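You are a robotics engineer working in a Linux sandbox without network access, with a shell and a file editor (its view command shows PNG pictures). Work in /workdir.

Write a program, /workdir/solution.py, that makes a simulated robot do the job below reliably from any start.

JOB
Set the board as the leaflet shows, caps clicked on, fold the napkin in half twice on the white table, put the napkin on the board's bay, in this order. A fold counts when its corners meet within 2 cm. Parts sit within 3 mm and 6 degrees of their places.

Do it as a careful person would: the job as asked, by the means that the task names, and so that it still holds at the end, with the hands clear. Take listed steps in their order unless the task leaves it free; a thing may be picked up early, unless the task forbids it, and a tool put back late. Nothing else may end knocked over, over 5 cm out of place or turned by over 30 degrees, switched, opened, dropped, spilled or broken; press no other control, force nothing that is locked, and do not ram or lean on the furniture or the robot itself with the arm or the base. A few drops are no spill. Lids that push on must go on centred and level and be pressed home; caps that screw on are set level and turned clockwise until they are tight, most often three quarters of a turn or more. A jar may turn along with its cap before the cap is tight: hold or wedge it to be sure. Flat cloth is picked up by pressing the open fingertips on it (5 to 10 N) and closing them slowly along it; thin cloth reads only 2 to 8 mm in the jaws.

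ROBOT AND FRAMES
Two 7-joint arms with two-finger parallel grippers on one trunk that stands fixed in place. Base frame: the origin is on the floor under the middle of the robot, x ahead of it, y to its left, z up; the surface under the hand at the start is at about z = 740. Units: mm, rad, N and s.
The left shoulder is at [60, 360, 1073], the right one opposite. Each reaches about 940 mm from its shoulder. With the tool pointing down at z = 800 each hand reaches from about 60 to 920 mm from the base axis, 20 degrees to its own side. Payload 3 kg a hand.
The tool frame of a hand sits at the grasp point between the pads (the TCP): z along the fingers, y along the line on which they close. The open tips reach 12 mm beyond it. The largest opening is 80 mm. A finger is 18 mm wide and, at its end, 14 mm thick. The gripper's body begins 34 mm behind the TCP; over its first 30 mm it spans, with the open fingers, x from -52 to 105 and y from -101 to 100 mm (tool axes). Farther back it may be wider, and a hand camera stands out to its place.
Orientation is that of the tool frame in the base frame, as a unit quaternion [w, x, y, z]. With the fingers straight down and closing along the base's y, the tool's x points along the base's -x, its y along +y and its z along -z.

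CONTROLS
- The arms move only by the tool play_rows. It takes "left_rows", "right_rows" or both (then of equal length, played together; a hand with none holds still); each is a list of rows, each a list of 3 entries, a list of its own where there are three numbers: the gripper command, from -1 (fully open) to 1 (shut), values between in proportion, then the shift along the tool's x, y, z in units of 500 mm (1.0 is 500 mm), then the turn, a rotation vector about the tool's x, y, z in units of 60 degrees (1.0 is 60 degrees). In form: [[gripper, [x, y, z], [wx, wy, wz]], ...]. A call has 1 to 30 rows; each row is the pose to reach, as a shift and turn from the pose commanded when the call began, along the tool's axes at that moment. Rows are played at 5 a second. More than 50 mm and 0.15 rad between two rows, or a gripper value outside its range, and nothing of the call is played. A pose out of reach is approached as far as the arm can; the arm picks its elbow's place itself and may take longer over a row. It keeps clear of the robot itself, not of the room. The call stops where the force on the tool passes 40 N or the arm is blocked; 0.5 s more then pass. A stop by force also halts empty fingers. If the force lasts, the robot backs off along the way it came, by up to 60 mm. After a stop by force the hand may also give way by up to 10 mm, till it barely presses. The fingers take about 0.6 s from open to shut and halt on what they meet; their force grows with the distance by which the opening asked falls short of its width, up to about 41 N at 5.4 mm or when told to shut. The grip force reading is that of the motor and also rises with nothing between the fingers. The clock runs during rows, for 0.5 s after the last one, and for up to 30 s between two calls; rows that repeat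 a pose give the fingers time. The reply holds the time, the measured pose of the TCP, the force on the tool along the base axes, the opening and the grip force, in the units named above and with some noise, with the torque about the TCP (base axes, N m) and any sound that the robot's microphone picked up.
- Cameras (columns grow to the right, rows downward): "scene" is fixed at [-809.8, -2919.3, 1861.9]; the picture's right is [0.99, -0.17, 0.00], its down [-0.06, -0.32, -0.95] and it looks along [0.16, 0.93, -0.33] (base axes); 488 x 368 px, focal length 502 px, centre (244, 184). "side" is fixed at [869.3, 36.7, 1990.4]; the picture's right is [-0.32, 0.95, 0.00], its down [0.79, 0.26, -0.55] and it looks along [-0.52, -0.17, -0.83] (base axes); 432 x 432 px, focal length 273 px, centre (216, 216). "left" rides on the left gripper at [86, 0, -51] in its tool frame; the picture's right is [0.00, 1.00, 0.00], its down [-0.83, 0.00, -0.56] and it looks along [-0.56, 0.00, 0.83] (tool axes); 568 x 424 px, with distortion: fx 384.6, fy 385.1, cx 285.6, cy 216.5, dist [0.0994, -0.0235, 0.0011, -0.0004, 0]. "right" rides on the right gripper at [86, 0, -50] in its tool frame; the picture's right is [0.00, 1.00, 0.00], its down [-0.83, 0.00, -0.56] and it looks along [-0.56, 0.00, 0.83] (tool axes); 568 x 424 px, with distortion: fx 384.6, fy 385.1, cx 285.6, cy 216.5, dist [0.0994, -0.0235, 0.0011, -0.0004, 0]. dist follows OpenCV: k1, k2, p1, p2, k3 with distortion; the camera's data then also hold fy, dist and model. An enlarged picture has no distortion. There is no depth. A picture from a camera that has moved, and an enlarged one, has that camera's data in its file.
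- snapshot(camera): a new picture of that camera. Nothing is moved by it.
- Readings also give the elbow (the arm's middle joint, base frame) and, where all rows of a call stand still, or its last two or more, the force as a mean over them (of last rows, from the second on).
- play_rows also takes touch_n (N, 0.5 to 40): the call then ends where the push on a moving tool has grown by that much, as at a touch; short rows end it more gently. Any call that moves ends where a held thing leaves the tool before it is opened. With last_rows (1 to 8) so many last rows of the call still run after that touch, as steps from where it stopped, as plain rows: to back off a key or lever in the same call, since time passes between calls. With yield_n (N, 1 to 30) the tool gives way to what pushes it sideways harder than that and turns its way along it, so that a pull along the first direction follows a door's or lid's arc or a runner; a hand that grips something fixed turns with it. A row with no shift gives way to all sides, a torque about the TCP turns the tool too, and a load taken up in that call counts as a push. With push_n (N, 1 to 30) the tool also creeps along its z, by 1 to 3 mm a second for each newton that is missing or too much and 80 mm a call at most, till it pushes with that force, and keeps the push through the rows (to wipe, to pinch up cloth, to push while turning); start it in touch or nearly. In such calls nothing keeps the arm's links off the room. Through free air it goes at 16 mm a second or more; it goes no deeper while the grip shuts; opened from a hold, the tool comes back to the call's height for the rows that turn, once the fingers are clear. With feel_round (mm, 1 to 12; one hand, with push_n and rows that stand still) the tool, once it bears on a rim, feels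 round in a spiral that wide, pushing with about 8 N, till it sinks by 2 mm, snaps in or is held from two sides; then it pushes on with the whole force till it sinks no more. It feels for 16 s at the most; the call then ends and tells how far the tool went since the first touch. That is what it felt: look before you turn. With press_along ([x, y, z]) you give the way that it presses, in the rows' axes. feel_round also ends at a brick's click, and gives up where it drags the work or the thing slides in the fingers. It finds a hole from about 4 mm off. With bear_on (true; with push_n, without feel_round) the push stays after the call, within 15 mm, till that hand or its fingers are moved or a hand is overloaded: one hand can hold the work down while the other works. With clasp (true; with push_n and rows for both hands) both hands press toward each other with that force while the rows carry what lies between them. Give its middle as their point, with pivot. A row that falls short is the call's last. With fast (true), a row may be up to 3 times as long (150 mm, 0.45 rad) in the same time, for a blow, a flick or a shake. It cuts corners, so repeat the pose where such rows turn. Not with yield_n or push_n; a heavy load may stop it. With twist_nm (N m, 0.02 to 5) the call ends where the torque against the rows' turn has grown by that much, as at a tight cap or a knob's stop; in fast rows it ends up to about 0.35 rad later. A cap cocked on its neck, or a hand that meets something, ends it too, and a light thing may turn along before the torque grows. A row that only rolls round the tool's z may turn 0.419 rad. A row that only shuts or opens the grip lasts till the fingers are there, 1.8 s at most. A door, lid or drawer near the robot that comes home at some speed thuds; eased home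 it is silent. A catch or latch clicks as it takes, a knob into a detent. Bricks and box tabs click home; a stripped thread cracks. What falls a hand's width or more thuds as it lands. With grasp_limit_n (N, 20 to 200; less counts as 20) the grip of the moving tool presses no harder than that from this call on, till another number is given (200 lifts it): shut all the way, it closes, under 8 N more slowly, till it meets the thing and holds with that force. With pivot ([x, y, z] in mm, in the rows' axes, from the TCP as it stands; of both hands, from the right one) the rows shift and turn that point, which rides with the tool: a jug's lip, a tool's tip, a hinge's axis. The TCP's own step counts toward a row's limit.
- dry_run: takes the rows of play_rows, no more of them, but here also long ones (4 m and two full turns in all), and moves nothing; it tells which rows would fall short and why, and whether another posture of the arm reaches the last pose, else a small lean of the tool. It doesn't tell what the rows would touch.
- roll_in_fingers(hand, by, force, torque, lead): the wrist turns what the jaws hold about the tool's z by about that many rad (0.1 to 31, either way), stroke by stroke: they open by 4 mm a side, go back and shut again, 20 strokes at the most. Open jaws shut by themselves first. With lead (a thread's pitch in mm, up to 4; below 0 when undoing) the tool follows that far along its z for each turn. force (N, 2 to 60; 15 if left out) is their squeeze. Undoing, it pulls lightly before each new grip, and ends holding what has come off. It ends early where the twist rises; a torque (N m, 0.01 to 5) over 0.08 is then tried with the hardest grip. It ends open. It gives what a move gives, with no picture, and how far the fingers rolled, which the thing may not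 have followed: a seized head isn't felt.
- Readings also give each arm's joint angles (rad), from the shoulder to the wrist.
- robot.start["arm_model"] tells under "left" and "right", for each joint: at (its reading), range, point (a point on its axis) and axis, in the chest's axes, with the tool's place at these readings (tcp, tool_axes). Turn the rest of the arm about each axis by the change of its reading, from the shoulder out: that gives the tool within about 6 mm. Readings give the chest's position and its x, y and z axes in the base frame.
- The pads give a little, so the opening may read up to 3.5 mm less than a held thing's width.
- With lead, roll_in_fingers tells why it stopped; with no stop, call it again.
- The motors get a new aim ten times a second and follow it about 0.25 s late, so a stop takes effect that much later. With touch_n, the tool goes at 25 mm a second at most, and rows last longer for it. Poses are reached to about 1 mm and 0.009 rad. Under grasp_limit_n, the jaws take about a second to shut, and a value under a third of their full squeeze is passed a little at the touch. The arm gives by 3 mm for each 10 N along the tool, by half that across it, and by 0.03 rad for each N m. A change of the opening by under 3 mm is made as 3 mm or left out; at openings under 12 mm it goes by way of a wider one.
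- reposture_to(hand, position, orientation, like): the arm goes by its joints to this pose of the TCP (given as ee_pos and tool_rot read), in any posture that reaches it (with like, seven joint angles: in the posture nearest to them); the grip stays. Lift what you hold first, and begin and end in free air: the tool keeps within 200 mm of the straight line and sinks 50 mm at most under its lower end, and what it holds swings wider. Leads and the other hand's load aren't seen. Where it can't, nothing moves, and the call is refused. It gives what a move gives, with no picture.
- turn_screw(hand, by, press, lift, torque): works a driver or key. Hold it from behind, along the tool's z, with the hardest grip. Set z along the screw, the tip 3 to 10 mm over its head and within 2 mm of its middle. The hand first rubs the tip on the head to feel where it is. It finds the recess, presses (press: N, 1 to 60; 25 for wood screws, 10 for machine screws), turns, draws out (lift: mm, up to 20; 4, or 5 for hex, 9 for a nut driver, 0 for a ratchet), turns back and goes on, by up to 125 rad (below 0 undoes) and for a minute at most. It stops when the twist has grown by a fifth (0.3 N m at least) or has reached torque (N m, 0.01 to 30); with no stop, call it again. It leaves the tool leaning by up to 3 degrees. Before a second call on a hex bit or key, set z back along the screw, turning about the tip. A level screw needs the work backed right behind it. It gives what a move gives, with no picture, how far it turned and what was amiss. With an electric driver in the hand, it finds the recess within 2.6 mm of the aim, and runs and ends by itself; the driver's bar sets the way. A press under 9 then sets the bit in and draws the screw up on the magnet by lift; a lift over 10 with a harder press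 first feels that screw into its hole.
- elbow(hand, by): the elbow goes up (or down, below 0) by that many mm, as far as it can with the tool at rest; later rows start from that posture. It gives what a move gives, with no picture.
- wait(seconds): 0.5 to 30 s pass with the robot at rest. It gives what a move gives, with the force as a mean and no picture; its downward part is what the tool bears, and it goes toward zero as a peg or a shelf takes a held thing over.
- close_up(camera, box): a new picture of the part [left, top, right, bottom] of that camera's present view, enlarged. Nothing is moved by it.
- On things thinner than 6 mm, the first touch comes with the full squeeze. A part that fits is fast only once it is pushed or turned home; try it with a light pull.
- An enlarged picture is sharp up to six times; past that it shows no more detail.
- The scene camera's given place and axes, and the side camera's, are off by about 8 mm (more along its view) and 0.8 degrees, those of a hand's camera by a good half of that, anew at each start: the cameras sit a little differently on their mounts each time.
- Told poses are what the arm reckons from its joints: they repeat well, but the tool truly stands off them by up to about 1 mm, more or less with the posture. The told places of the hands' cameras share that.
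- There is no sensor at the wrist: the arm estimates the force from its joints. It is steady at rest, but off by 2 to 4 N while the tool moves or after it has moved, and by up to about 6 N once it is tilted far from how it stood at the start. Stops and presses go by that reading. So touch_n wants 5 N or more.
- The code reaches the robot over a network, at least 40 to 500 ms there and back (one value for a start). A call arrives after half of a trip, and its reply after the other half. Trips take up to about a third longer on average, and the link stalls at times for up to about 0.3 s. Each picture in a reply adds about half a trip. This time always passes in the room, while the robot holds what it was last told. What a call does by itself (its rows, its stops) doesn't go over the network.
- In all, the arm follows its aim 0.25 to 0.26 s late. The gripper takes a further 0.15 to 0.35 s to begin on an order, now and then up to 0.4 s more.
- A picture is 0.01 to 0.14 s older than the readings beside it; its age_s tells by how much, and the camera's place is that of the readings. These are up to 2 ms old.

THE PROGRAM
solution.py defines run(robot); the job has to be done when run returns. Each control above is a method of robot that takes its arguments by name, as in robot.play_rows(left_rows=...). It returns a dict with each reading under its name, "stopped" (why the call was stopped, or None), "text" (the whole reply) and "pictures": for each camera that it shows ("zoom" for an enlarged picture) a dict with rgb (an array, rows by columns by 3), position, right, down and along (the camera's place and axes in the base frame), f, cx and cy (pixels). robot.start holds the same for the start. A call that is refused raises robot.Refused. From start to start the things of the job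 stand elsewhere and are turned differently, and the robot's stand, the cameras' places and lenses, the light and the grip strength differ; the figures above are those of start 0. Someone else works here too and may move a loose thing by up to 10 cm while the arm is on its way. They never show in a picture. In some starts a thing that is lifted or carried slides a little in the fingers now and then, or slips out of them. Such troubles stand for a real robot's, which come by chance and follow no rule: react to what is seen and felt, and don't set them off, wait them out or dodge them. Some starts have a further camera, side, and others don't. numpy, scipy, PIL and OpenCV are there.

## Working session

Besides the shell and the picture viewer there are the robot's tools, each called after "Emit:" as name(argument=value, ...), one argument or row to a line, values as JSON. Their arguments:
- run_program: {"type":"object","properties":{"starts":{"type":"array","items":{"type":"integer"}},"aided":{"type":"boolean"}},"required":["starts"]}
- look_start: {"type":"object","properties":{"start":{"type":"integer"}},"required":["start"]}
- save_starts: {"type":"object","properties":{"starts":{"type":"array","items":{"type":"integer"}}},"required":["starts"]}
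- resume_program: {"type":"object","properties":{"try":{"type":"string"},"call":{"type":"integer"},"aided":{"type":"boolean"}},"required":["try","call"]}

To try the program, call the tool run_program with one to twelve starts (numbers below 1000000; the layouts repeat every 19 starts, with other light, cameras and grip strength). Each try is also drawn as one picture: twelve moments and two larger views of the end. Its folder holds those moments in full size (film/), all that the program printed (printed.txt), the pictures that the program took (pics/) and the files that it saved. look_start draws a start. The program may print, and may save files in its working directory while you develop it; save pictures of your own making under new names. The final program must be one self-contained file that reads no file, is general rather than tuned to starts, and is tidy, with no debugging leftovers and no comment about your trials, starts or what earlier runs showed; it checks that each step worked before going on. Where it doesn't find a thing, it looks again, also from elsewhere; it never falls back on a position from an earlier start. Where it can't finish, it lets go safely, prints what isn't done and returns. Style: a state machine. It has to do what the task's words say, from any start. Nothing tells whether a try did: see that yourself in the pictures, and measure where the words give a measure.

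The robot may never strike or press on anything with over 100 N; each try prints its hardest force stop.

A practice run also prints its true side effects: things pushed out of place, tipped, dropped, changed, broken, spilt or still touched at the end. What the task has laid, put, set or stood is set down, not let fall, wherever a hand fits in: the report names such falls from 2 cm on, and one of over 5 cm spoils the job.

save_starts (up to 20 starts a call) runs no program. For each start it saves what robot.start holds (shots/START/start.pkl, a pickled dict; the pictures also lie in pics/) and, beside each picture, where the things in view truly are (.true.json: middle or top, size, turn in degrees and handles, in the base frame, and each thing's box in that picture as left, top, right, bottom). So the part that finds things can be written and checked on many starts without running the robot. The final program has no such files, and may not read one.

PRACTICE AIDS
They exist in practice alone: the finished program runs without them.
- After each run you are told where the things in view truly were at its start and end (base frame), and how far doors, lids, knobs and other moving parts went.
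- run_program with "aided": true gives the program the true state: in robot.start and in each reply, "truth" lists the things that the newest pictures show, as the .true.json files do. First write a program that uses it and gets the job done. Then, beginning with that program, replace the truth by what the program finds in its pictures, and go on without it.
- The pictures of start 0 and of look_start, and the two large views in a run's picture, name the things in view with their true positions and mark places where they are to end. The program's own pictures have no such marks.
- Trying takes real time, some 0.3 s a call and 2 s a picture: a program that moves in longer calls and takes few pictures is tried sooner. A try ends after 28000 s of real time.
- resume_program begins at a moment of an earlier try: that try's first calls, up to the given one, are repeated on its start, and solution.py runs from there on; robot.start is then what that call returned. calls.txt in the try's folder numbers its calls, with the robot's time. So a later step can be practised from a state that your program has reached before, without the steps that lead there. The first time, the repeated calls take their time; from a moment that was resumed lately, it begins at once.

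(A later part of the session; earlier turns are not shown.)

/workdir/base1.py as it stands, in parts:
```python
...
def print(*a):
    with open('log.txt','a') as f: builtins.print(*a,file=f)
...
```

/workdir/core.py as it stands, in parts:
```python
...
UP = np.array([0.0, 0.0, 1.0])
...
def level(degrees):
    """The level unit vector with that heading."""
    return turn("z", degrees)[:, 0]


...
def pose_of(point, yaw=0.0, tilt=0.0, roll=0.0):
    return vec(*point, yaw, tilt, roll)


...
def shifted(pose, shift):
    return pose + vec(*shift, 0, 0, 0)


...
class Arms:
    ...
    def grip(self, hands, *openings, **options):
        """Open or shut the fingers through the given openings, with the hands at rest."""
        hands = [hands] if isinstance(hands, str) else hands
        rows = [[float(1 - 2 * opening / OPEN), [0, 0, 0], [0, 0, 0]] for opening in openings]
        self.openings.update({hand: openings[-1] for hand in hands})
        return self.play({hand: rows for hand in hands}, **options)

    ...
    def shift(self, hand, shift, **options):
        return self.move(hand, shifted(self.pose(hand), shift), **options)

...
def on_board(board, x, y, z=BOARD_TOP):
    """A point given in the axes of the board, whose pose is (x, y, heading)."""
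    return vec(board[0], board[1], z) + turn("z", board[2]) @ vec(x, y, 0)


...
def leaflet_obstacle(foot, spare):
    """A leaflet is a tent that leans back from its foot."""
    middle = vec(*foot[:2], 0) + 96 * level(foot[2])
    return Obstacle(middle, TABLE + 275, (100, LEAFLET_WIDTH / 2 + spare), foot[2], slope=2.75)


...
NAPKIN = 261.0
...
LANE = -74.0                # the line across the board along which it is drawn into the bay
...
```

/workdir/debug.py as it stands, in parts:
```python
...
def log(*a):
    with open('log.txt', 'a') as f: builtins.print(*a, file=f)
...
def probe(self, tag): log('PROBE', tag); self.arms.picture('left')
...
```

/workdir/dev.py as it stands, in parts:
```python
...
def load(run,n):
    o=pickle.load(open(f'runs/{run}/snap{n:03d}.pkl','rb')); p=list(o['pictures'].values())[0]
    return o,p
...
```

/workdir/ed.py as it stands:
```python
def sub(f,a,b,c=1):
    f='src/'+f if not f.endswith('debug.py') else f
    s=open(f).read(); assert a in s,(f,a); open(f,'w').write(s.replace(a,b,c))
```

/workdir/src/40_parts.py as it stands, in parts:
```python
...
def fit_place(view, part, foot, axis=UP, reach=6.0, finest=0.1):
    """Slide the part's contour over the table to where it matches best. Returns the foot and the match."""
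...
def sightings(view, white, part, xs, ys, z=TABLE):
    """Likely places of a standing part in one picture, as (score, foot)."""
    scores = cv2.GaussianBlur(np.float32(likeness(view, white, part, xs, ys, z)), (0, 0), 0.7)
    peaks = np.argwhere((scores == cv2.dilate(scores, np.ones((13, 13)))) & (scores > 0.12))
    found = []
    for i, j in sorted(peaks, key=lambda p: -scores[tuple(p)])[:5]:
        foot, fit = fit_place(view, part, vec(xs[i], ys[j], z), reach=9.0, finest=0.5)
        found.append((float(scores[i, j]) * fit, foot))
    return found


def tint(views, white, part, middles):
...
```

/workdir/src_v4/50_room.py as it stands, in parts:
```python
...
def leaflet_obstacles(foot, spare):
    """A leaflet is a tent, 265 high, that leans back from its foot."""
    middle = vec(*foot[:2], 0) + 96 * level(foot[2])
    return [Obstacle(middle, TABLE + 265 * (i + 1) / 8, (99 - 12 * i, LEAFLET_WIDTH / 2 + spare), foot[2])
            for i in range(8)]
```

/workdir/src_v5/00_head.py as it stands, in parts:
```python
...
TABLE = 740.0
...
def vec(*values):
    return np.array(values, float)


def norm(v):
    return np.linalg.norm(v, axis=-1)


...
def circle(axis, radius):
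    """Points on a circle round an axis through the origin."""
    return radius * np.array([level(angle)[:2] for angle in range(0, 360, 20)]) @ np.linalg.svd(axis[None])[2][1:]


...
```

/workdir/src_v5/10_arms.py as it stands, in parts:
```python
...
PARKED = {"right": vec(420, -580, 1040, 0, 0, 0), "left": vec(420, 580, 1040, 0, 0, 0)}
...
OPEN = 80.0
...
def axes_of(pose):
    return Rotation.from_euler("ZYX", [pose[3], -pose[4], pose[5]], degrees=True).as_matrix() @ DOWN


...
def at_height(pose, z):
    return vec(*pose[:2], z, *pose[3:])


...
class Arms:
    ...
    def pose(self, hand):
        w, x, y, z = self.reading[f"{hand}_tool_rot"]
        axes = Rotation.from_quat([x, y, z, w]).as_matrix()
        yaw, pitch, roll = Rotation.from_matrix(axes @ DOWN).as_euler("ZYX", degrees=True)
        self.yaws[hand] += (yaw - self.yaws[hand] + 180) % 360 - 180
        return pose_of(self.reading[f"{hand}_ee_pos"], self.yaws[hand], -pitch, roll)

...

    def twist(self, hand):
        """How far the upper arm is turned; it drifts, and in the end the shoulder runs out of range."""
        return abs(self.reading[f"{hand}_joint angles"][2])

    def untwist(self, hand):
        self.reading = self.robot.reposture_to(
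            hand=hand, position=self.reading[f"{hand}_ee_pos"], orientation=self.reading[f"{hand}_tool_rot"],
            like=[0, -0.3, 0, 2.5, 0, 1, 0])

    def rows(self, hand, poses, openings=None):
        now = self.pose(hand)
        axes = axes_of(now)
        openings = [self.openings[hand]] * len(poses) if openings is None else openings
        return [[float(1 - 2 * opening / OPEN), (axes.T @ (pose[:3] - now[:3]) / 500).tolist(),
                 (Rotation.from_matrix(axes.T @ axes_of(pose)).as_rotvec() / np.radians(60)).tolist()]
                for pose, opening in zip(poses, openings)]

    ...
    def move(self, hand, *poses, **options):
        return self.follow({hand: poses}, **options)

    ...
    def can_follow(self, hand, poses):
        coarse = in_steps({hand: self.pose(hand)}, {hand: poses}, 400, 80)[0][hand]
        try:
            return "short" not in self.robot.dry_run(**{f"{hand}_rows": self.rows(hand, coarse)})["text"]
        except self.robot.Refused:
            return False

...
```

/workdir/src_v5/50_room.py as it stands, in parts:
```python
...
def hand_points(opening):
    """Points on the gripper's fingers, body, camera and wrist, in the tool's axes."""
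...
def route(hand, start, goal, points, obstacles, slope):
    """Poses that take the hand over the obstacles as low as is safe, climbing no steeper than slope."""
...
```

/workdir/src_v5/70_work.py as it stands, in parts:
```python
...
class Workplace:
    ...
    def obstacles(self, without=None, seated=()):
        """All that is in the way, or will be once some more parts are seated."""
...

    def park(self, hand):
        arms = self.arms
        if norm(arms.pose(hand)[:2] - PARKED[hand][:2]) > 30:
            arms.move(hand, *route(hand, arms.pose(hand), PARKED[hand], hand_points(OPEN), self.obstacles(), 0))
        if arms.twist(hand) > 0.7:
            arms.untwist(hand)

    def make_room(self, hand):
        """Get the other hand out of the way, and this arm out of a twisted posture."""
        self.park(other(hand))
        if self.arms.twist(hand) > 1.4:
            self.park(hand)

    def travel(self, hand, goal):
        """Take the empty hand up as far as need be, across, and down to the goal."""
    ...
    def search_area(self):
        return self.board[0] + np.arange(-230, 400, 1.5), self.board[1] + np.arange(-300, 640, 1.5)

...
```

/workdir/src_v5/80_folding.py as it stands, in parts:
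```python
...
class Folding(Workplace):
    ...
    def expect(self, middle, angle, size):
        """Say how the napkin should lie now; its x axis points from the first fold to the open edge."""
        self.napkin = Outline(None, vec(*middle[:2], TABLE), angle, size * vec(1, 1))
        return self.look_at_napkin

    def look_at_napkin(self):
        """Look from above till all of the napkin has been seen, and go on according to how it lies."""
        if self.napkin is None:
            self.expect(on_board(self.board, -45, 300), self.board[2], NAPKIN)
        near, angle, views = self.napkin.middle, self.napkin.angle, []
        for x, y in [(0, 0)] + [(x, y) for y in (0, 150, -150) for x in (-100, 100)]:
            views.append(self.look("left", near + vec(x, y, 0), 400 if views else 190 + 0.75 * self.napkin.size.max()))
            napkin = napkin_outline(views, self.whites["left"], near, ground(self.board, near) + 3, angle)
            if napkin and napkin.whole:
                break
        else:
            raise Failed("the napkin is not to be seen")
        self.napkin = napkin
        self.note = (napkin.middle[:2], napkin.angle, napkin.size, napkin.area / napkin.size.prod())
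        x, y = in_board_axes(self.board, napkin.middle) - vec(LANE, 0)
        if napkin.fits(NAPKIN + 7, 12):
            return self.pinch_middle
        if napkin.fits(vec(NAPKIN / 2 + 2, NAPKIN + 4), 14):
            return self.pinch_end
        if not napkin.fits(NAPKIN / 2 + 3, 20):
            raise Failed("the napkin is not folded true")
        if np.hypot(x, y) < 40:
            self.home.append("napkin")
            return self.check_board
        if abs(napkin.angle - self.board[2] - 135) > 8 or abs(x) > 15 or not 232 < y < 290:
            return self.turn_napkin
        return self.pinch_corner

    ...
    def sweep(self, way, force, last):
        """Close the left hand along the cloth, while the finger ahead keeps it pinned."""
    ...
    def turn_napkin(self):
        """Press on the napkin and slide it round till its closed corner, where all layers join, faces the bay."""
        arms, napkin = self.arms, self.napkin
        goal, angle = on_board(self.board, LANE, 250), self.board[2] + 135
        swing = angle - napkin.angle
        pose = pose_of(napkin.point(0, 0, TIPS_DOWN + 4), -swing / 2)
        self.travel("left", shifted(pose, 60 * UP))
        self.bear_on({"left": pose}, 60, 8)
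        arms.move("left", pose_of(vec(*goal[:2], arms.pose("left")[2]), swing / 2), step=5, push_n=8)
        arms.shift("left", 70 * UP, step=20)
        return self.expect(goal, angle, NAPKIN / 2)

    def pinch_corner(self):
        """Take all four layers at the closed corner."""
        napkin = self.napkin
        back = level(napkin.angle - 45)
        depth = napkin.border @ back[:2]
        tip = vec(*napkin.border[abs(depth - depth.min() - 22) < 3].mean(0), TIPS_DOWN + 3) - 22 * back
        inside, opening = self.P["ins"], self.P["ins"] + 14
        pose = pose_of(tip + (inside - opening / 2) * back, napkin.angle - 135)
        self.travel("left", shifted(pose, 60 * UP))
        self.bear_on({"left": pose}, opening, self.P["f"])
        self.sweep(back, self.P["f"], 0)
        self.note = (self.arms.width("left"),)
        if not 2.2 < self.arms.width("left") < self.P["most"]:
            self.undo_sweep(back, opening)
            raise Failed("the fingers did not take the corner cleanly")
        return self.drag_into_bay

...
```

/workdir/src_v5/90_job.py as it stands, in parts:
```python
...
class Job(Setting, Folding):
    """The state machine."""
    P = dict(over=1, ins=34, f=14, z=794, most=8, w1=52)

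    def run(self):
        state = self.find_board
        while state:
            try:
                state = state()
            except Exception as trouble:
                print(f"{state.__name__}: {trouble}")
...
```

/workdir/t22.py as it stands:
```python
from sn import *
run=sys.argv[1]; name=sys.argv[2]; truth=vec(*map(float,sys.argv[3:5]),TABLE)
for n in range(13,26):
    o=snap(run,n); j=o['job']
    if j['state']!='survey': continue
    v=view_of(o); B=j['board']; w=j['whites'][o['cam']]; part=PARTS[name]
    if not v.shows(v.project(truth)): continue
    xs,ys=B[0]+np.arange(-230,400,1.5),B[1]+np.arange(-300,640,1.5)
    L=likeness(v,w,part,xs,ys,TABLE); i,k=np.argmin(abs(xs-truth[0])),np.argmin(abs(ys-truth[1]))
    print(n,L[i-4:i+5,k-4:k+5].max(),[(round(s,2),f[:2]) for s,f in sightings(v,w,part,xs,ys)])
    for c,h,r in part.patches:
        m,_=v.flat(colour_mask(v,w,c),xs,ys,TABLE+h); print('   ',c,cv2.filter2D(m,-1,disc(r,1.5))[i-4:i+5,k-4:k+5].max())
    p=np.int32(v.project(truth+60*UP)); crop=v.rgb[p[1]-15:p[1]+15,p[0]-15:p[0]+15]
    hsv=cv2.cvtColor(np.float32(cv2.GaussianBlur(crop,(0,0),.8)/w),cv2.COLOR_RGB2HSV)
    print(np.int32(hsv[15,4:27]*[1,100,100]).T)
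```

```bash
cd /workdir && python - <<'P'
import pickle,glob,numpy as np
np.set_printoptions(suppress=True,precision=2,linewidth=200)
for d in sorted(glob.glob('runs/041_*')):
    Q={'left':[],'right':[]}
    for f in sorted(glob.glob(d+'/snap*.pkl')):
        o=pickle.load(open(f,'rb'))
        for h in Q: Q[h].append(o['state'][h+'_joint angles'])
    print(d[-3:],*[f"{h[0]} q3 {np.abs(np.array(q)[:,2]).max():.2f} q5 {np.abs(np.array(q)[:,4]).max():.2f} q6min {np.array(q)[:,5].min():.2f}" for h,q in Q.items()], open(d+'/log.txt').read().count("'like'"))
P
grep -h "'like'" runs/041_*/log.txt | cut -c1-250 | head -5
```

```text
760 l q3 0.69 q5 0.36 q6min 0.41 r q3 0.52 q5 0.47 q6min 0.36 4
761 l q3 0.74 q5 0.42 q6min 0.19 r q3 0.59 q5 0.30 q6min 0.42 1
763 l q3 0.81 q5 0.42 q6min 0.08 r q3 0.59 q5 0.31 q6min 0.42 2
764 l q3 0.65 q5 0.46 q6min 0.27 r q3 0.93 q5 1.26 q6min -0.01 1
766 l q3 0.74 q5 0.74 q6min 0.28 r q3 0.56 q5 0.26 q6min 0.08 0
768 l q3 0.68 q5 0.53 q6min 0.36 r q3 0.65 q5 2.18 q6min -0.30 1
769 l q3 0.68 q5 0.40 q6min 0.23 r q3 0.87 q5 0.82 q6min 0.13 2
771 l q3 0.74 q5 0.47 q6min 0.17 r q3 0.66 q5 0.27 q6min 0.31 1
772 l q3 0.77 q5 0.63 q6min 0.20 r q3 0.68 q5 0.34 q6min 0.51 3
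773 l q3 0.83 q5 0.55 q6min 0.24 r q3 0.39 q5 0.21 q6min 0.21 2
775 l q3 0.76 q5 0.59 q6min 0.62 r q3 0.47 q5 0.29 q6min 0.52 1
776 l q3 0.72 q5 0.49 q6min 0.10 r q3 0.73 q5 0.29 q6min 0.27 1
  t=412.6 [0] {'hand': 'left', 'position': [418.7, 580.0, 1037.9], 'orientation': [0.002, -0.001, 1.0, 0.0], 'like': [0, -0.3, 0, 2.5, 0, 1, 0]} l [418.7, 580.1, 1037.8] F=[-1.3, 0.0, -0.2] T=[-0.15, -0.11, 0.24] w=79.7 gf=0.0
  t=471.6 [0] {'hand': 'left', 'position': [420.7, 579.0, 1038.3], 'orientation': [0.0, -0.001, 1.0, 0.0], 'like': [0, -0.3, 0, 2.5, 0, 1, 0]} l [421.2, 578.9, 1038.2] F=[0.0, 0.0, -0.7] T=[-0.05, -0.1, -0.01] w=79.7 gf=0.1
  t=582.2 [0] {'hand': 'right', 'position': [419.7, -580.0, 1042.1], 'orientation': [-0.002, 0.001, 1.0, -0.002], 'like': [0, -0.3, 0, 2.5, 0, 1, 0]} r [419.8, -580.4, 1042.3] F=[1.7, -0.9, -0.4] T=[0.07, 0.37, 0.22] w=80.0 gf=0.2
  t=691.0 [0] {'hand': 'left', 'position': [420.0, 580.3, 1041.4], 'orientation': [-0.001, -0.001, 1.0, -0.001], 'like': [0, -0.3, 0, 2.5, 0, 1, 0]} l [420.1, 580.7, 1042.0] F=[-0.6, 0.1, 0.3] T=[-0.2, 0.02, -0.01] w=79.7 gf=0.1
  t=709.0 [0] {'hand': 'left', 'position': [420.0, 579.9, 1038.1], 'orientation': [0.0, 0.001, 1.0, -0.003], 'like': [0, -0.3, 0, 2.5, 0, 1, 0]} l [420.4, 580.1, 1038.3] F=[-0.2, 0.0, 0.8] T=[0.19, 0.03, -0.05] w=80.0 gf=0.1
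```

```bash
cd /workdir && python - <<'P'
from ed import sub
s=open('src/10_arms.py').read()
a=s.index('    def twist(self'); b=s.index('    def rows(self')
s=s[:a]+'''    def twist(self, hand):
        """How far the upper arm or the forearm is turned; they drift, and in the end run out of range."""
        joints = self.reading[f"{hand}_joint angles"]
        return max(abs(joints[2]), abs(joints[4]))

    def untwist(self, hand, pose):
        """Go to a pose by the joints, into the arm's plain posture."""
        x, y, z, w = Rotation.from_matrix(axes_of(pose)).as_quat().tolist()
        self.reading = self.robot.reposture_to(hand=hand, position=pose[:3].tolist(), orientation=[w, x, y, z],
                                               like=[0, -0.3, 0, 2.5, 0, 1, 0])
        self.yaws[hand] = pose[3]

'''+s[b:]
open('src/10_arms.py','w').write(s)
s=open('src/70_work.py').read()
a=s.index('    def park(self'); b=s.index('    def make_room(self')
s=s[:a]+'''    def park(self, hand):
        arms, goal = self.arms, PARKED[hand]
        if norm(arms.pose(hand)[:2] - goal[:2]) > 30:
            way = route(hand, arms.pose(hand), goal, hand_points(OPEN), self.obstacles(), 0)
            if arms.twist(hand) < 1.4 or arms.can_follow(hand, way):
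                arms.move(hand, *way)
            else:
                heights = [at_height(arms.pose(hand), z) for z in np.arange(goal[2], TABLE + 190, -25)]
                arms.move(hand, next((pose for pose in heights if arms.can_follow(hand, [pose])), heights[-1]))
                arms.untwist(hand, goal)
        if arms.twist(hand) > 0.7:
            arms.untwist(hand, goal)

'''+s[b:]
open('src/70_work.py','w').write(s)
P
./build.sh && python t22.py 041_start775 atomiser 446 -314 | grep -v "^ *\[" && python cs.py 041 -v | cut -c1-220; cat cs.py
```

```text
13 0.28820047 [(0.07, array([ 617.7, -469.2])), (0.07, array([ 617.7, -469.1])), (0.07, array([ 617.7, -469.2])), (0.07, array([ 617.7, -469.1])), (0.07, array([ 617.7, -469.2]))]
    gold 0.8499349
    green 0.032055486
25 0.3100588 [(0.14, array([ 445.3, -316.1]))]
    gold 0.9824219
    green 0.009993727
760 L0  FAIL(the glass did not stay where it was) FAIL(the glass is not where it was seen')) FAIL(the glass is not where it was seen')) FAIL(the glass is not where it was seen'))
761 L1  FAIL(the right camera does not agree with) w=[2.1,2.1] firs:6 w=5.3 seco:9[-9,-3 -5,0 -5,-7] turn:8[4,-2 4,-4 8,1] w=3.7 pinc:9[-1,-1 4,-3 8,1] lift:9[-1,0 3,-2 8,2] down:12[-1,4 3,9 8,3] drag:12[-2,4 2,9 7,2]
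763 L3  FAIL(it slipped out of the fingers')) FAIL(it slipped out of the fingers')) FAIL(the atomiser does not go into its pl) FAIL(list index out of range')) w=[3.8,2.0] firs:3 w=5.5 seco:11[1,-5 -2,0 -4,-11] turn:13[-1
764 L4  X([6.0,4.8],) X([5.2,4.0],) w=[2.0,2.0] firs:4 w=5.6 seco:11[-11,2 -4,0 -8,-1] turn:8[1,-5 3,-3 6,-4] w=3.2 pinc:18[-10,-10 4,-2 -3,-9] lift:18[-8,-14 4,-2 -1,-11] down:21[-2,-19 2,1 4,-15] drag:17[-4,-14 2,0 4,-
766 L6  w=[2.0,2.0] firs:4 w=5.3 seco:8[0,0 -3,0 -2,-5] turn:9[-3,1 1,-2 4,1] w=3.6 pinc:10[-4,1 2,-1 3,2] lift:7[-3,-3 1,-1 3,1] down:14[-3,-2 -6,9 5,-1] drag:14[-3,1 -6,9 5,0]
768 L8  FAIL(the right hand cannot reach its goal) FAIL(the right hand cannot reach its goal) FAIL(the right hand cannot reach its goal) FAIL(the right hand cannot reach its goal) FAIL(the right hand cannot reach its goa
769 L9  w=[4.0,2.0] firs:8 w=5.6 seco:11[-11,3 -7,-1 -7,-1] turn:10[-1,-7 6,-4 6,-5] !L w=3.1 pinc:23[-16,-14 5,-3 -8,-11] lift:25[-15,-16 6,-2 -7,-12] down:23[-7,-20 1,1 -1,-15] drag:18[-10,-15 1,-1 -2,-12]
771 L11  w=[4.0,2.2] firs:11 w=5.8 seco:10[-9,-4 -10,-1 -6,-7] turn:10[5,-2 8,-7 9,1] !L w=3.2 pinc:10[1,-5 8,-6 8,2] lift:12[-2,-9 7,-7 7,-1] down:19[-7,-14 1,3 5,-4] drag:15[-5,-7 1,0 8,-2]
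772 L12  FAIL(it slipped out of the fingers')) w=[3.4,4.2] firs:6 w=5.3 seco:9[1,4 -6,-1 -4,-4] turn:12[-6,-1 6,-4 6,0] !L w=3.4 pinc:13[-7,1 5,-4 5,1] lift:15[-9,-4 6,-4 5,0] down:31[-24,-11 4,3 5,-4] drag:28[-22,-8 4,3
773 L13  w=[3.7,1.9] firs:7 w=5.6 seco:6[-6,2 -6,1 -5,-4] turn:8[-2,-2 3,-5 5,0] !L w=6.2 pinc:9[-4,-1 4,-5 5,0] lift:13[-8,-5 3,-1 1,-4] down:13[-6,-8 0,1 4,-6] drag:11[-6,-5 0,1 4,-5]
775 L15  
776 L16  w=[2.1,2.3] firs:4 w=5.5 seco:11[-2,-3 -4,0 -5,-9] turn:10[3,2 3,-3 10,3] w=3.2 pinc:12[2,9 3,-1 10,8] lift:12[2,8 3,0 10,8] down:13[1,8 1,3 9,10] drag:13[-2,9 2,1 8,11]
# cloth summary: python cs.py RUN [-v]
import sys,glob,re,numpy as np
for d in sorted(glob.glob('runs/'+sys.argv[1]+'*')):
    out=[]; par=''; prev=''; cur=''; fresh=False
    for l in open(d+'/log.txt'):
        if l.startswith('PARAM'): par=l[6:].strip().replace("'",'').replace(': ','=').replace(' ','')
        elif l.startswith('STATE'): prev,cur=cur,l.split()[1]; fresh=True
        elif l.startswith('PROBE'): prev=l.split()[1]; fresh=2
        elif l.startswith('  SHOT') and '[[' in l and (cur=='look_at_napkin' and fresh or fresh==2):
            fresh=False
            C=np.array(eval(l[l.index('[['):l.index(']]')+2]))
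            sp=max(np.linalg.norm(a-b) for a in C for b in C)
            if sp>300: continue
            if sp>200: sp=min(max(np.linalg.norm(C[0]-C[3]),np.linalg.norm(C[1]-C[2])),max(np.linalg.norm(C[0]-C[1]),np.linalg.norm(C[3]-C[2]))); out.append('%s:%d'%(prev[:4],sp)); continue
            out.append('%s:%d'%(prev[:4],sp)+(str((C-C[2])[[0,1,3],:2].tolist()).replace(' ','').replace('],[',' ')[1:-1] if '-v' in sys.argv else ''))
        elif l.startswith('NOTE pinch'): out.append('w='+(l[l.index('['):].strip().replace(' ','') if 'middle' in l else l.split()[-1]))
        elif l.startswith('FAIL'): out.append('X'+l[l.index("')")+2:].strip().replace(' ','') if 'did not take' in l else 'FAIL('+l[l.index('(')+2:][:36].strip()+')')
        elif 'STOP' in l and 'push on a moving' not in l and ('pinch' in cur or 'fold' in cur or 'napkin' in cur or 'drag' in cur): out.append('!'+('L' if 'left the' in l else 'F' if 'its limit' in l else l[l.index('STOP'):][:40].strip()))
    n=int(d.split('start')[1]); print(n,'L%d'%(n%19),par,' '.join(out))
```

```bash
cd /workdir && python - <<'P'
from ed import sub
sub('70_work.py','self.board[1] + np.arange(-300, 640, 1.5)','self.board[1] + np.arange(-255, 640, 1.5)')
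sub('40_parts.py','''    peaks = np.argwhere((scores == cv2.dilate(scores, np.ones((13, 13)))) & (scores > 0.12))
    found = []
    for i, j in sorted(peaks, key=lambda p: -scores[tuple(p)])[:5]:
        foot, fit = fit_place(view, part, vec(xs[i], ys[j], z), reach=9.0, finest=0.5)
        found.append((float(scores[i, j]) * fit, foot))
    return found''','''    found = []
    while len(found) < 5 and scores.max() > 0.12:
        i, j = np.unravel_index(scores.argmax(), scores.shape)
        foot, fit = fit_place(view, part, vec(xs[i], ys[j], z), reach=9.0, finest=0.5)
        found.append((float(scores[i, j]) * fit, foot))
        cv2.circle(scores, (int(j), int(i)), 8, 0, -1)
    return found''')
P
sed -i 's/-300,640/-255,640/' t22.py; ./build.sh && python t22.py 041_start775 atomiser 446 -314 | grep -v "^ *\["; cat cv.py; for r in 772 769 764; do grep -A12 "STATE turn_napkin" runs/041_start$r/log.txt >/dev/null; awk '/STATE turn_napkin/{f=1} f' runs/041_start$r/log.txt | grep -E "SHOT|PROBE" | cut -c1-170; done
```

```text
13 0.28820047 [(0.13, array([ 445.8, -315.2]))]
    gold 0.8499349
    green 0.032055486
25 0.3100588 [(0.14, array([ 445.3, -316.1]))]
    gold 0.9824219
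    green 0.009993727
# crops of cloth pictures with true corners: python cv.py scale RUN:n ...
from sn import *
ims=[]
for a in sys.argv[2:]:
    r,n=a.split(':'); o=snap(r,int(n)); v=view_of(o); s=float(sys.argv[1])
    C=np.array([t for t in o['truth'] if t['name']=='napkin'][0]['own_corners']); m=np.array([t for t in o['truth'] if t['name']=='napkin'][0]['centre'])
    im=canvas(v,s); im=np.uint8(255*(im/255.)**0.6)
    for c,col in zip(C,[(255,255,0),(0,255,0),(0,255,255),(0,0,255)]): cv2.circle(im,tuple(np.int32(v.project(c)*s)),2,col,-1)
    p=np.int32(v.project(m)*s); h=int(150*s); im=cv2.copyMakeBorder(im,h,h,h,h,0)[p[1]:p[1]+2*h,p[0]:p[0]+2*h]
    ims.append(label(im.copy(),a[-6:]))
sheet(ims,3)
  SHOT 74 left turn_napkin [[567, 155, 744], [560, 150, 741], [566, 151, 741], [562, 147, 741]]
  SHOT 75 left look_at_napkin [[486, 327, 744], [498, 324, 741], [492, 328, 741], [498, 328, 741]]
  SHOT 76 left pinch_corner [[486, 327, 744], [498, 324, 741], [492, 328, 741], [497, 328, 741]]
PROBE pinched
  SHOT 77 left drag_into_bay [[485, 325, 745], [497, 320, 741], [492, 324, 741], [497, 325, 741]]
PROBE lifted
  SHOT 78 left drag_into_bay [[487, 311, 743], [502, 311, 741], [496, 315, 741], [501, 315, 741]]
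PROBE down
  SHOT 79 left drag_into_bay [[495, 67, 757], [523, 81, 754], [519, 78, 755], [524, 74, 755]]
  SHOT 80 left look_at_napkin [623.0, -85.0, 823.0] tilt 0 [[497, 69, 757], [523, 80, 754], [519, 77, 755], [524, 74, 755]]
  SHOT 81 right check_board [623.0, -85.0, 823.0] tilt 0 [[497, 69, 757], [523, 80, 754], [519, 77, 755], [524, 74, 755]]
  SHOT 82 right check_board [623.0, -85.0, 823.0] tilt 0 [[497, 69, 757], [523, 80, 754], [519, 77, 755], [524, 74, 755]]
  SHOT 66 left turn_napkin [[605, 54, 744], [609, 49, 741], [616, 50, 742], [609, 49, 742]]
  SHOT 67 left look_at_napkin [[544, 219, 748], [551, 222, 741], [545, 226, 741], [551, 221, 742]]
  SHOT 68 left pinch_corner [[544, 218, 748], [551, 222, 741], [545, 226, 741], [550, 221, 742]]
PROBE pinched
  SHOT 69 left drag_into_bay [[515, 205, 744], [536, 216, 741], [531, 219, 741], [523, 208, 742]]
PROBE lifted
  SHOT 70 left drag_into_bay [[501, 185, 743], [522, 199, 741], [516, 201, 741], [509, 189, 742]]
PROBE down
  SHOT 71 left drag_into_bay [[488, -50, 760], [496, -29, 754], [495, -30, 754], [494, -45, 756]]
  SHOT 72 left look_at_napkin [674.0, -183.0, 823.0] tilt 0 [[485, -43, 757], [496, -29, 754], [495, -28, 755], [493, -40, 756]]
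  SHOT 73 right check_board [674.0, -183.0, 823.0] tilt 0 [[485, -43, 757], [496, -29, 754], [495, -28, 755], [493, -40, 756]]
  SHOT 74 right check_board [674.0, -183.0, 823.0] tilt 0 [[485, -43, 757], [496, -29, 754], [495, -28, 755], [493, -40, 756]]
  SHOT 77 left turn_napkin [[602, 51, 745], [609, 49, 741], [613, 49, 741], [605, 48, 743]]
  SHOT 78 left look_at_napkin [[543, 218, 748], [545, 220, 741], [542, 223, 741], [548, 219, 742]]
  SHOT 79 left pinch_corner [[543, 218, 748], [545, 220, 741], [542, 223, 741], [548, 218, 742]]
PROBE pinched
  SHOT 80 left drag_into_bay [[514, 204, 749], [528, 212, 741], [524, 214, 741], [521, 205, 742]]
PROBE lifted
  SHOT 81 left drag_into_bay [[490, 186, 748], [502, 198, 741], [498, 200, 741], [497, 189, 743]]
PROBE down
  SHOT 82 left drag_into_bay [[483, -53, 761], [487, -33, 754], [485, -34, 755], [489, -49, 756]]
  SHOT 83 left look_at_napkin [674.0, -183.0, 824.0] tilt 0 [[481, -47, 762], [487, -33, 754], [485, -33, 754], [489, -44, 756]]
  SHOT 84 left look_at_napkin [674.0, -183.0, 824.0] tilt 0 [[481, -47, 762], [487, -33, 754], [485, -33, 754], [489, -44, 756]]
  SHOT 85 right check_board [674.0, -183.0, 824.0] tilt 0 [[481, -47, 762], [487, -33, 754], [485, -33, 754], [489, -44, 756]]
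  SHOT 86 right check_board [674.0, -183.0, 824.0] tilt 0 [[481, -47, 762], [487, -33, 754], [485, -33, 754], [489, -44, 756]]
```

```bash
cd /workdir && python cv.py 1.3 041_start772:75 041_start769:67 041_start764:78 041_start772:80 041_start769:72 041_start764:84
```

```text
(no output)
```

View /workdir/v/a.png

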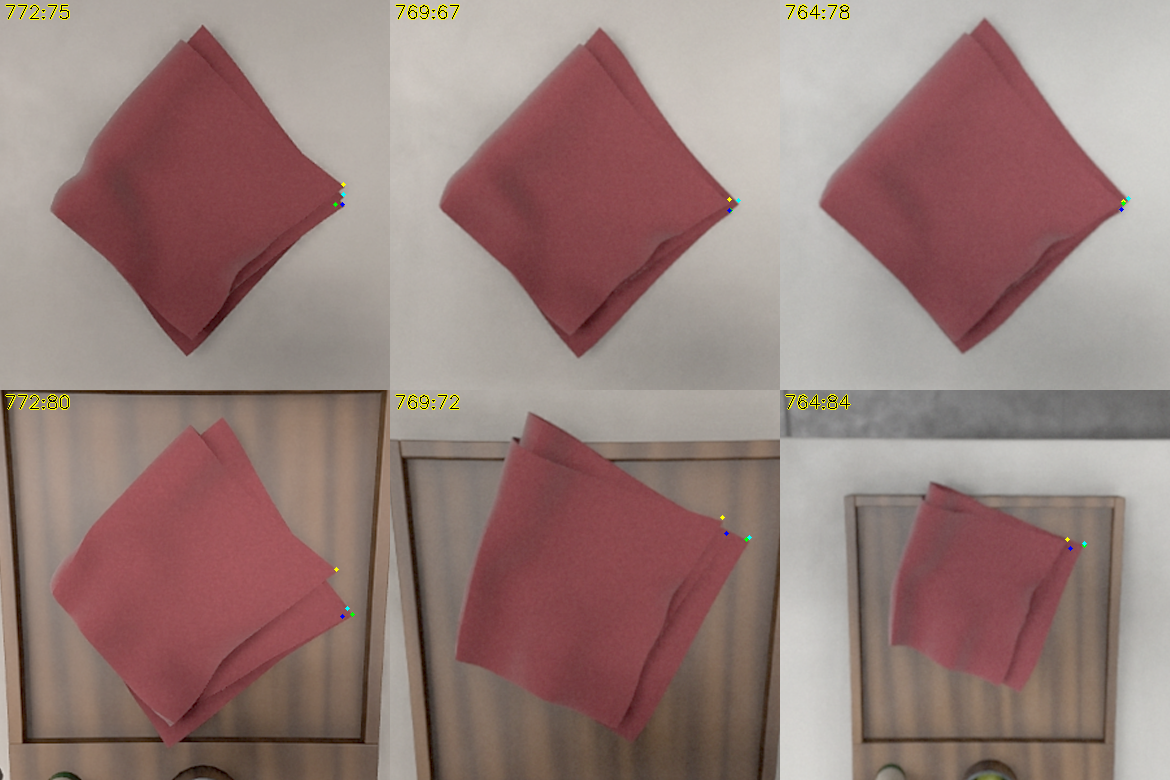

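```bash
cd /workdir && for r in 036 038 039 040; do python cs.py $r -v | grep -E "drag" | sed -E 's/FAIL\([^)]*\)\)?//g; s/w=\[[^]]*\] firs:[0-9]+ w=[0-9.]+ seco:[0-9]+\[[^]]*\]//; s/(pinc|lift|down):([0-9]+)\[[^]]*\]/\1:\2/g' | cut -c1-190; done; cat h_mix.py h_var.py; pip list 2>/dev/null | grep -i -E "mujoco|warp|taichi|jax|torch|numba"
```

```text
663 L17 {skew=15,sw=45,dx=20} X w=[2.0,2.0] firs:5 X reco:5 w=6.4 seco:11[-1,4 -5,-1 -3,-3] turn:11[-4,-2 5,-1 3,1] w=3.2 drag:18[-14,2 2,2 -4,2]
665 L0 {skew=15,sw=45,dx=20} X X w=[2.0,2.0] firs:6 !L w=5.1 seco:10[-2,-2 -5,-1 -3,-8] turn:12[-1,2 5,-2 7,5] w=2.6 drag:31[-20,-7 -4,4 6,5]
671 L6 {skew=15,sw=45,dx=20} w=[2.3,2.1] firs:4 !L w=5.1 seco:10[0,3 -4,0 -3,-4] turn:12[-6,-1 2,-2 4,2] w=3.4 drag:14[-11,4 2,1 -2,1]
684 L0 {skew=15,sw=20,dx=12} X w=[2.1,1.9] firs:6 !L w=5.1 seco:6[1,2 -5,2 -2,-3] turn:9[-5,-1 3,-4 3,2] X reco:15[-11,0 3,-4 -1,3] turn:20[-17,2 2,-4 -1,3] w=4.9 drag:19[-16,1 2,-6 -1,-2]
691 L7 {skew=15,sw=45,dx=20} X !F !F !F !F !F !F  turn:5[-1,-4 3,-4 1,0] w=3.2 drag:12[-7,0 -4,10 1,-1]
701 L17 {skew=15,sw=20,dx=12} X w=[2.3,1.9] firs:3 !L w=5.2 seco:11[3,-6 -3,0 -1,-11] turn:10[-2,7 3,-1 6,8] w=2.9 drag:17[-9,5 4,12 8,10]
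709 L6 {}  turn:4[1,-3 2,-1 4,0] w=3.6 pinc:4 lift:7 half:9[-4,-5 2,2 0,-3] over:11[-5,-5 0,5 1,-3] down:13 drag:12[-5,-4 -1,7 2,-3]
720 L17 {ins=36}  turn:11[2,5 1,-1 8,7] w=4.2 pinc:12 lift:13 half:13[0,10 1,2 5,12] over:13[2,9 0,2 7,12] down:14 drag:14[-1,10 -1,5 6,13]
722 L0 {sw=-25,skew=-10} X([4.0,2.5],)  turn:13[-2,-2 4,-6 8,-3] w=6.8 pinc:15 lift:14 half:15[2,-13 0,2 13,-7] over:20[5,-12 -2,7 14,-6] down:23 drag:24[7,-9 -6,5 16,-3]
727 L5 {sw=-25,skew=-10}  turn:9[-6,-1 3,-3 3,-1] !L w=4.2 pinc:14 lift:12 half:14[-10,-3 2,0 4,-2] over:13[-9,-2 0,4 4,-2] down:16 drag:12[-6,1 -1,5 6,-1]
728 L6 {sw=-25,skew=-10}  turn:10[-2,0 1,-2 6,0] w=5.2 pinc:15 lift:15 half:14[-8,-5 1,-1 6,-1] over:15[-8,-5 -1,2 7,-2] down:17 drag:13[-4,-1 -4,3 9,0]
739 L17 {hang=1}  turn:9[1,-9 3,-3 3,-3] w=3.8 pinc:9 lift:44 hung:43[-16,24 -6,-11 -10,16] down:17 drag:13[-12,-5 -4,0 -6,-4]
741 L0 {hang=1}  turn:8[2,0 1,-1 8,2] w=3.8 pinc:11 lift:45 hung:45[-16,13 -5,-3 27,5] down:45 drag:45[-18,0 2,11 25,2]
746 L5 {ins=36}  turn:8[2,2 2,-2 7,4] w=4.6 pinc:9 lift:9 half:8[2,5 0,2 7,5] over:9[1,5 1,6 8,4] down:10 drag:9[1,5 2,9 7,4]
748 L7 {hang=1} w=[2.1,2.4] firs:29 X(4.5,) reco:27 X(9.0,) reco:25 X(9.0,) reco:25 w=6.3 seco:90[-46,75 -5,2 -17,88] turn:97[-46,-86 0,-4 -63,-61] w=4.5 pinc:96 lift:44 hung:41[7,32 1,-9 11
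762 L2 {mode=full,ins=32}  turn:9[-2,3 2,-1 5,3] w=4.1 pinc:9 lift:7 down:8 drag:9[-3,4 -1,7 6,4]
765 L5 {mode=full,ins=32}  turn:6[0,-1 3,-2 6,0] w=3.4 pinc:8 lift:8 down:10 drag:10[-3,3 -4,6 5,2]
767 L7 {mode=full,ins=36} !F  turn:13[-6,-2 6,-6 4,0] w=7.4 pinc:15 lift:16 down:11 drag:10[-8,-3 -1,1 2,-5]
770 L10 {mode=full,ins=32}   turn:9[2,-2 5,-3 9,-1] w=4.1 pinc:12 lift:12 down:12 drag:11[-1,5 1,9 8,0]
778 L18 {mode=full,ins=36}  turn:8[-1,-1 2,-2 7,-1] w=3.6 pinc:9 lift:7 down:17 drag:16[-8,2 0,8 8,-1]
def HOOK(job):
    var = dict(VAR.get(variant(), {})); log('PARAM', var); mode = var.pop('mode', 'cloth')
    job.P = {**Job.P, **BASE, **var}
    if mode == 'full': return
    if mode == 'cloth':
        def survey():
            job.home = list(PARTS); job.surveyed = True
            B = job.board
            job.fixed = leaflet_obstacles(vec(B[0] + 240, B[1] + 25, 0), 12) + [Obstacle(on_board(B, 0, -600), TABLE + 112, (600, 480), B[2]), Obstacle(on_board(B, 300, 300), TABLE + 112, (150, 400), B[2])]
            return job.look_at_napkin
        job.survey = survey
        job.check_board = lambda: None
        recover = job.recover
        job.recover = lambda: recover() if job.tries['trouble'] < 4 else None
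        return
    survey0 = job.survey
    def survey():
        n = survey0(); job.home = [p for p in PARTS if p not in mode.split()]
        return n
    job.survey = survey
    job.check_board = lambda: None
    recover = job.recover
    job.recover = lambda: recover() if job.tries['trouble'] < 4 else None
BASE = dict()
VAR = {760 + n: dict(mode='full', ins=[36, 32][k % 2]) for k, n in enumerate([3, 5, 7, 8, 9, 10, 16, 12, 18, 2, 13, 15])}
```

```bash
cd /workdir && for r in 041_start764 041_start769 041_start772 041_start766 041_start773 040_start762 040_start770; do echo $r; awk '/STATE pinch_corner/{f=1} /STATE drag/{f=0} f' runs/$r/log.txt | grep push_n | cut -c1-170; done; grep -n "rr" exp8.py | head -10
```

```text
041_start764
  t=687.8 [4] {'push_n': 14, 'grasp_limit_n': 200} l [536.8, 59.7, 754.6] F=[0.0, -1.1, 13.4] T=[0.66, 0.15, 0.03] w=48.0 gf=0.7
  t=691.5 [16] {'push_n': 14} l [538.1, 74.8, 754.6] F=[-0.7, -5.0, 13.2] T=[0.35, -0.14, 0.07] w=11.2 gf=4.3
  t=693.3 [2] {'push_n': 14, 'grasp_limit_n': 200} l [538.2, 75.7, 754.6] F=[-0.6, -3.5, 14.4] T=[0.23, -0.1, -0.01] w=3.2 gf=26.9
041_start769
  t=598.5 [4] {'push_n': 14, 'grasp_limit_n': 200} l [541.9, 61.4, 754.1] F=[-0.9, 2.3, 13.1] T=[0.28, 0.01, 0.16] w=48.4 gf=0.5
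  t=602.4 [16] {'push_n': 14} l [542.6, 76.0, 755.2] F=[0.0, 0.7, 1.9] T=[-0.16, 0.01, 0.02] w=11.1 gf=0.8 STOP stopped in row 16 (left hand): the held thing left the too
  t=604.7 [2] {'push_n': 14, 'grasp_limit_n': 200} l [544.0, 76.4, 754.5] F=[-0.5, 2.1, 12.5] T=[0.2, 0.11, 0.07] w=3.1 gf=34.3
041_start772
  t=716.8 [4] {'push_n': 14, 'grasp_limit_n': 200} l [486.5, 168.7, 754.8] F=[-1.2, 1.7, 12.1] T=[0.09, 0.0, 0.04] w=47.9 gf=0.8
  t=720.9 [16] {'push_n': 14} l [486.9, 185.0, 755.8] F=[-0.2, 1.2, 1.4] T=[-0.2, 0.11, -0.07] w=11.4 gf=1.3 STOP stopped in row 16 (left hand): the held thing left the t
  t=726.8 [2] {'push_n': 14, 'grasp_limit_n': 200} l [487.5, 184.9, 755.1] F=[-2.4, 1.2, 13.9] T=[0.01, 0.02, -0.13] w=3.4 gf=10.5
041_start766
  t=657.5 [4] {'push_n': 14, 'grasp_limit_n': 200} l [493.7, -42.4, 754.0] F=[-1.2, 0.8, 13.3] T=[0.5, 0.03, 0.0] w=47.8 gf=0.1
  t=661.9 [16] {'push_n': 14} l [493.7, -25.8, 754.4] F=[-2.2, -2.1, 13.4] T=[0.22, -0.01, 0.08] w=10.0 gf=3.3
  t=667.8 [2] {'push_n': 14, 'grasp_limit_n': 200} l [493.5, -25.4, 754.3] F=[1.0, -0.1, 14.0] T=[0.18, 0.2, -0.08] w=3.6 gf=7.9
041_start773
  t=645.1 [4] {'push_n': 14, 'grasp_limit_n': 200} l [493.8, -26.8, 754.6] F=[-4.6, 2.4, 13.2] T=[0.62, -0.45, 0.16] w=48.4 gf=1.7
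  t=649.1 [16] {'push_n': 14} l [494.4, -11.5, 755.3] F=[-0.8, 0.6, 1.7] T=[0.26, -0.07, 0.06] w=11.5 gf=1.6 STOP stopped in row 16 (left hand): the held thing left the t
  t=654.9 [2] {'push_n': 14, 'grasp_limit_n': 200} l [495.1, -12.1, 754.7] F=[-2.0, 2.2, 12.8] T=[0.2, -0.25, -0.13] w=6.2 gf=20.3
040_start762
  t=582.1 [4] {'push_n': 14, 'grasp_limit_n': 200} l [500.0, -38.7, 755.2] F=[-1.0, 1.1, 13.7] T=[0.56, -0.05, 0.11] w=46.1 gf=0.6
  t=586.0 [16] {'push_n': 14} l [500.9, -24.3, 754.7] F=[0.5, -0.8, 13.1] T=[0.14, -0.15, 0.06] w=10.9 gf=2.9
  t=592.0 [2] {'push_n': 14, 'grasp_limit_n': 200} l [501.0, -23.4, 754.5] F=[0.2, 0.1, 15.0] T=[0.16, -0.04, 0.1] w=4.1 gf=5.8
040_start770
  t=802.2 [4] {'push_n': 14, 'grasp_limit_n': 200} l [549.8, 13.6, 754.5] F=[-2.1, 2.4, 14.2] T=[0.22, 0.05, 0.0] w=46.3 gf=0.9
  t=806.4 [16] {'push_n': 14} l [550.3, 28.4, 754.5] F=[-1.0, -2.3, 14.6] T=[0.09, 0.06, -0.1] w=11.3 gf=2.2
  t=812.5 [2] {'push_n': 14, 'grasp_limit_n': 200} l [550.7, 29.0, 754.7] F=[-1.7, 0.7, 14.2] T=[-0.21, 0.06, -0.13] w=4.1 gf=11.4
6:            p=b.pose(h)[0]; i=int(np.argmin([np.linalg.norm(np.array(q)-p) for q,R in way])); way=way[min(i+1,len(way)-1):]
17:    w=P['wr']; yw=P['yw']; R=ori(yw,0,P['rr'])
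```

```bash
cd /workdir && python - <<'P'
from ed import sub
f='80_folding.py'
sub(f,'or not 232 < y < 290:','or not -18 < y - self.P["y"] < 40:')
sub(f,'goal, angle = on_board(self.board, LANE, 250), self.board[2] + 135','goal, angle = on_board(self.board, LANE, self.P["y"]), self.board[2] + 135')
sub(f,'pose = pose_of(tip + (inside - opening / 2) * back, napkin.angle - 135)','pose = pose_of(tip + (inside - opening / 2) * back, napkin.angle - 135, 0, self.P["roll"])')
sub(f,'self.sweep(back, self.P["f"], 0)','self.sweep(back, self.P["f"], self.P["last"])')
sub('90_job.py','P = dict(over=1, ins=34, f=14, z=794, most=8, w1=52)','P = dict(over=1, ins=34, f=14, z=794, most=8, w1=52, y=250, roll=0, last=0)')
s=open('h_mix.py').read()
s=s.replace("job.fixed = leaflet_obstacles(vec(B[0] + 240, B[1] + 25, 0), 12) + [","job.fixed = [leaflet_obstacle(vec(B[0] + 240, B[1] + 25, 0), 12), ")
s=s.replace("        job.survey = survey\n        job.check_board = lambda: None\n","""        job.survey = survey
        job.check_board = lambda: None
        real = job.drag_into_bay
        if job.P.get('dummy'): job.P['y'] = 310
        def drag_into_bay():
            if job.tries['dummy'] >= job.P.get('dummy', 0): return real()
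            log('STATE dummy'); job.tries['dummy'] += 1
            if job.tries['dummy'] >= job.P['dummy']: job.P['y'] = 250
            arms = job.arms; start = arms.pose('left'); back = level(job.board[2] + 90); start[5] = 0
            job.probe('pinched')
            arms.move('left', at_height(shifted(start, -8 * back), job.P['z']), step=8, cloth=True)
            end = shifted(start, -75 * back)
            arms.move('left', at_height(shifted(end, 25 * back), job.P['z']), step=10, cloth=True)
            arms.move('left', at_height(end, TABLE + 19), step=6, cloth=True)
            arms.grip('left', 18, 26, 26); arms.shift('left', 80 * UP, step=20)
            return job.expect(job.napkin.middle - 60 * back, job.napkin.angle, NAPKIN / 2)
        job.drag_into_bay = drag_into_bay
""",1)
open('h_mix.py','w').write(s)
from core import *
print(axes_of(pose_of(vec(0,0,0),0,0,2.0)))
P
cat > h_var.py <<'P'
BASE = dict(dummy=2, most=12)
STARTS = [19 * k + n for k in (41, 42, 43) for n in (0, 5, 6, 17)]
KINDS = [dict(ins=32, roll=2), dict(ins=26, roll=2), dict(ins=26), dict(ins=32, last=6)]
VAR = {s: KINDS[(i + i // 4) % 4] for i, s in enumerate(STARTS)}
P
./build.sh h_mix.py h_var.py; python -c "import solution;print(solution.STARTS)"
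```

```text
[[-1.          0.          0.        ]
 [ 0.          0.99939083  0.0348995 ]
 [ 0.          0.0348995  -0.99939083]]
[779, 784, 785, 796, 798, 803, 804, 815, 817, 822, 823, 834]
```

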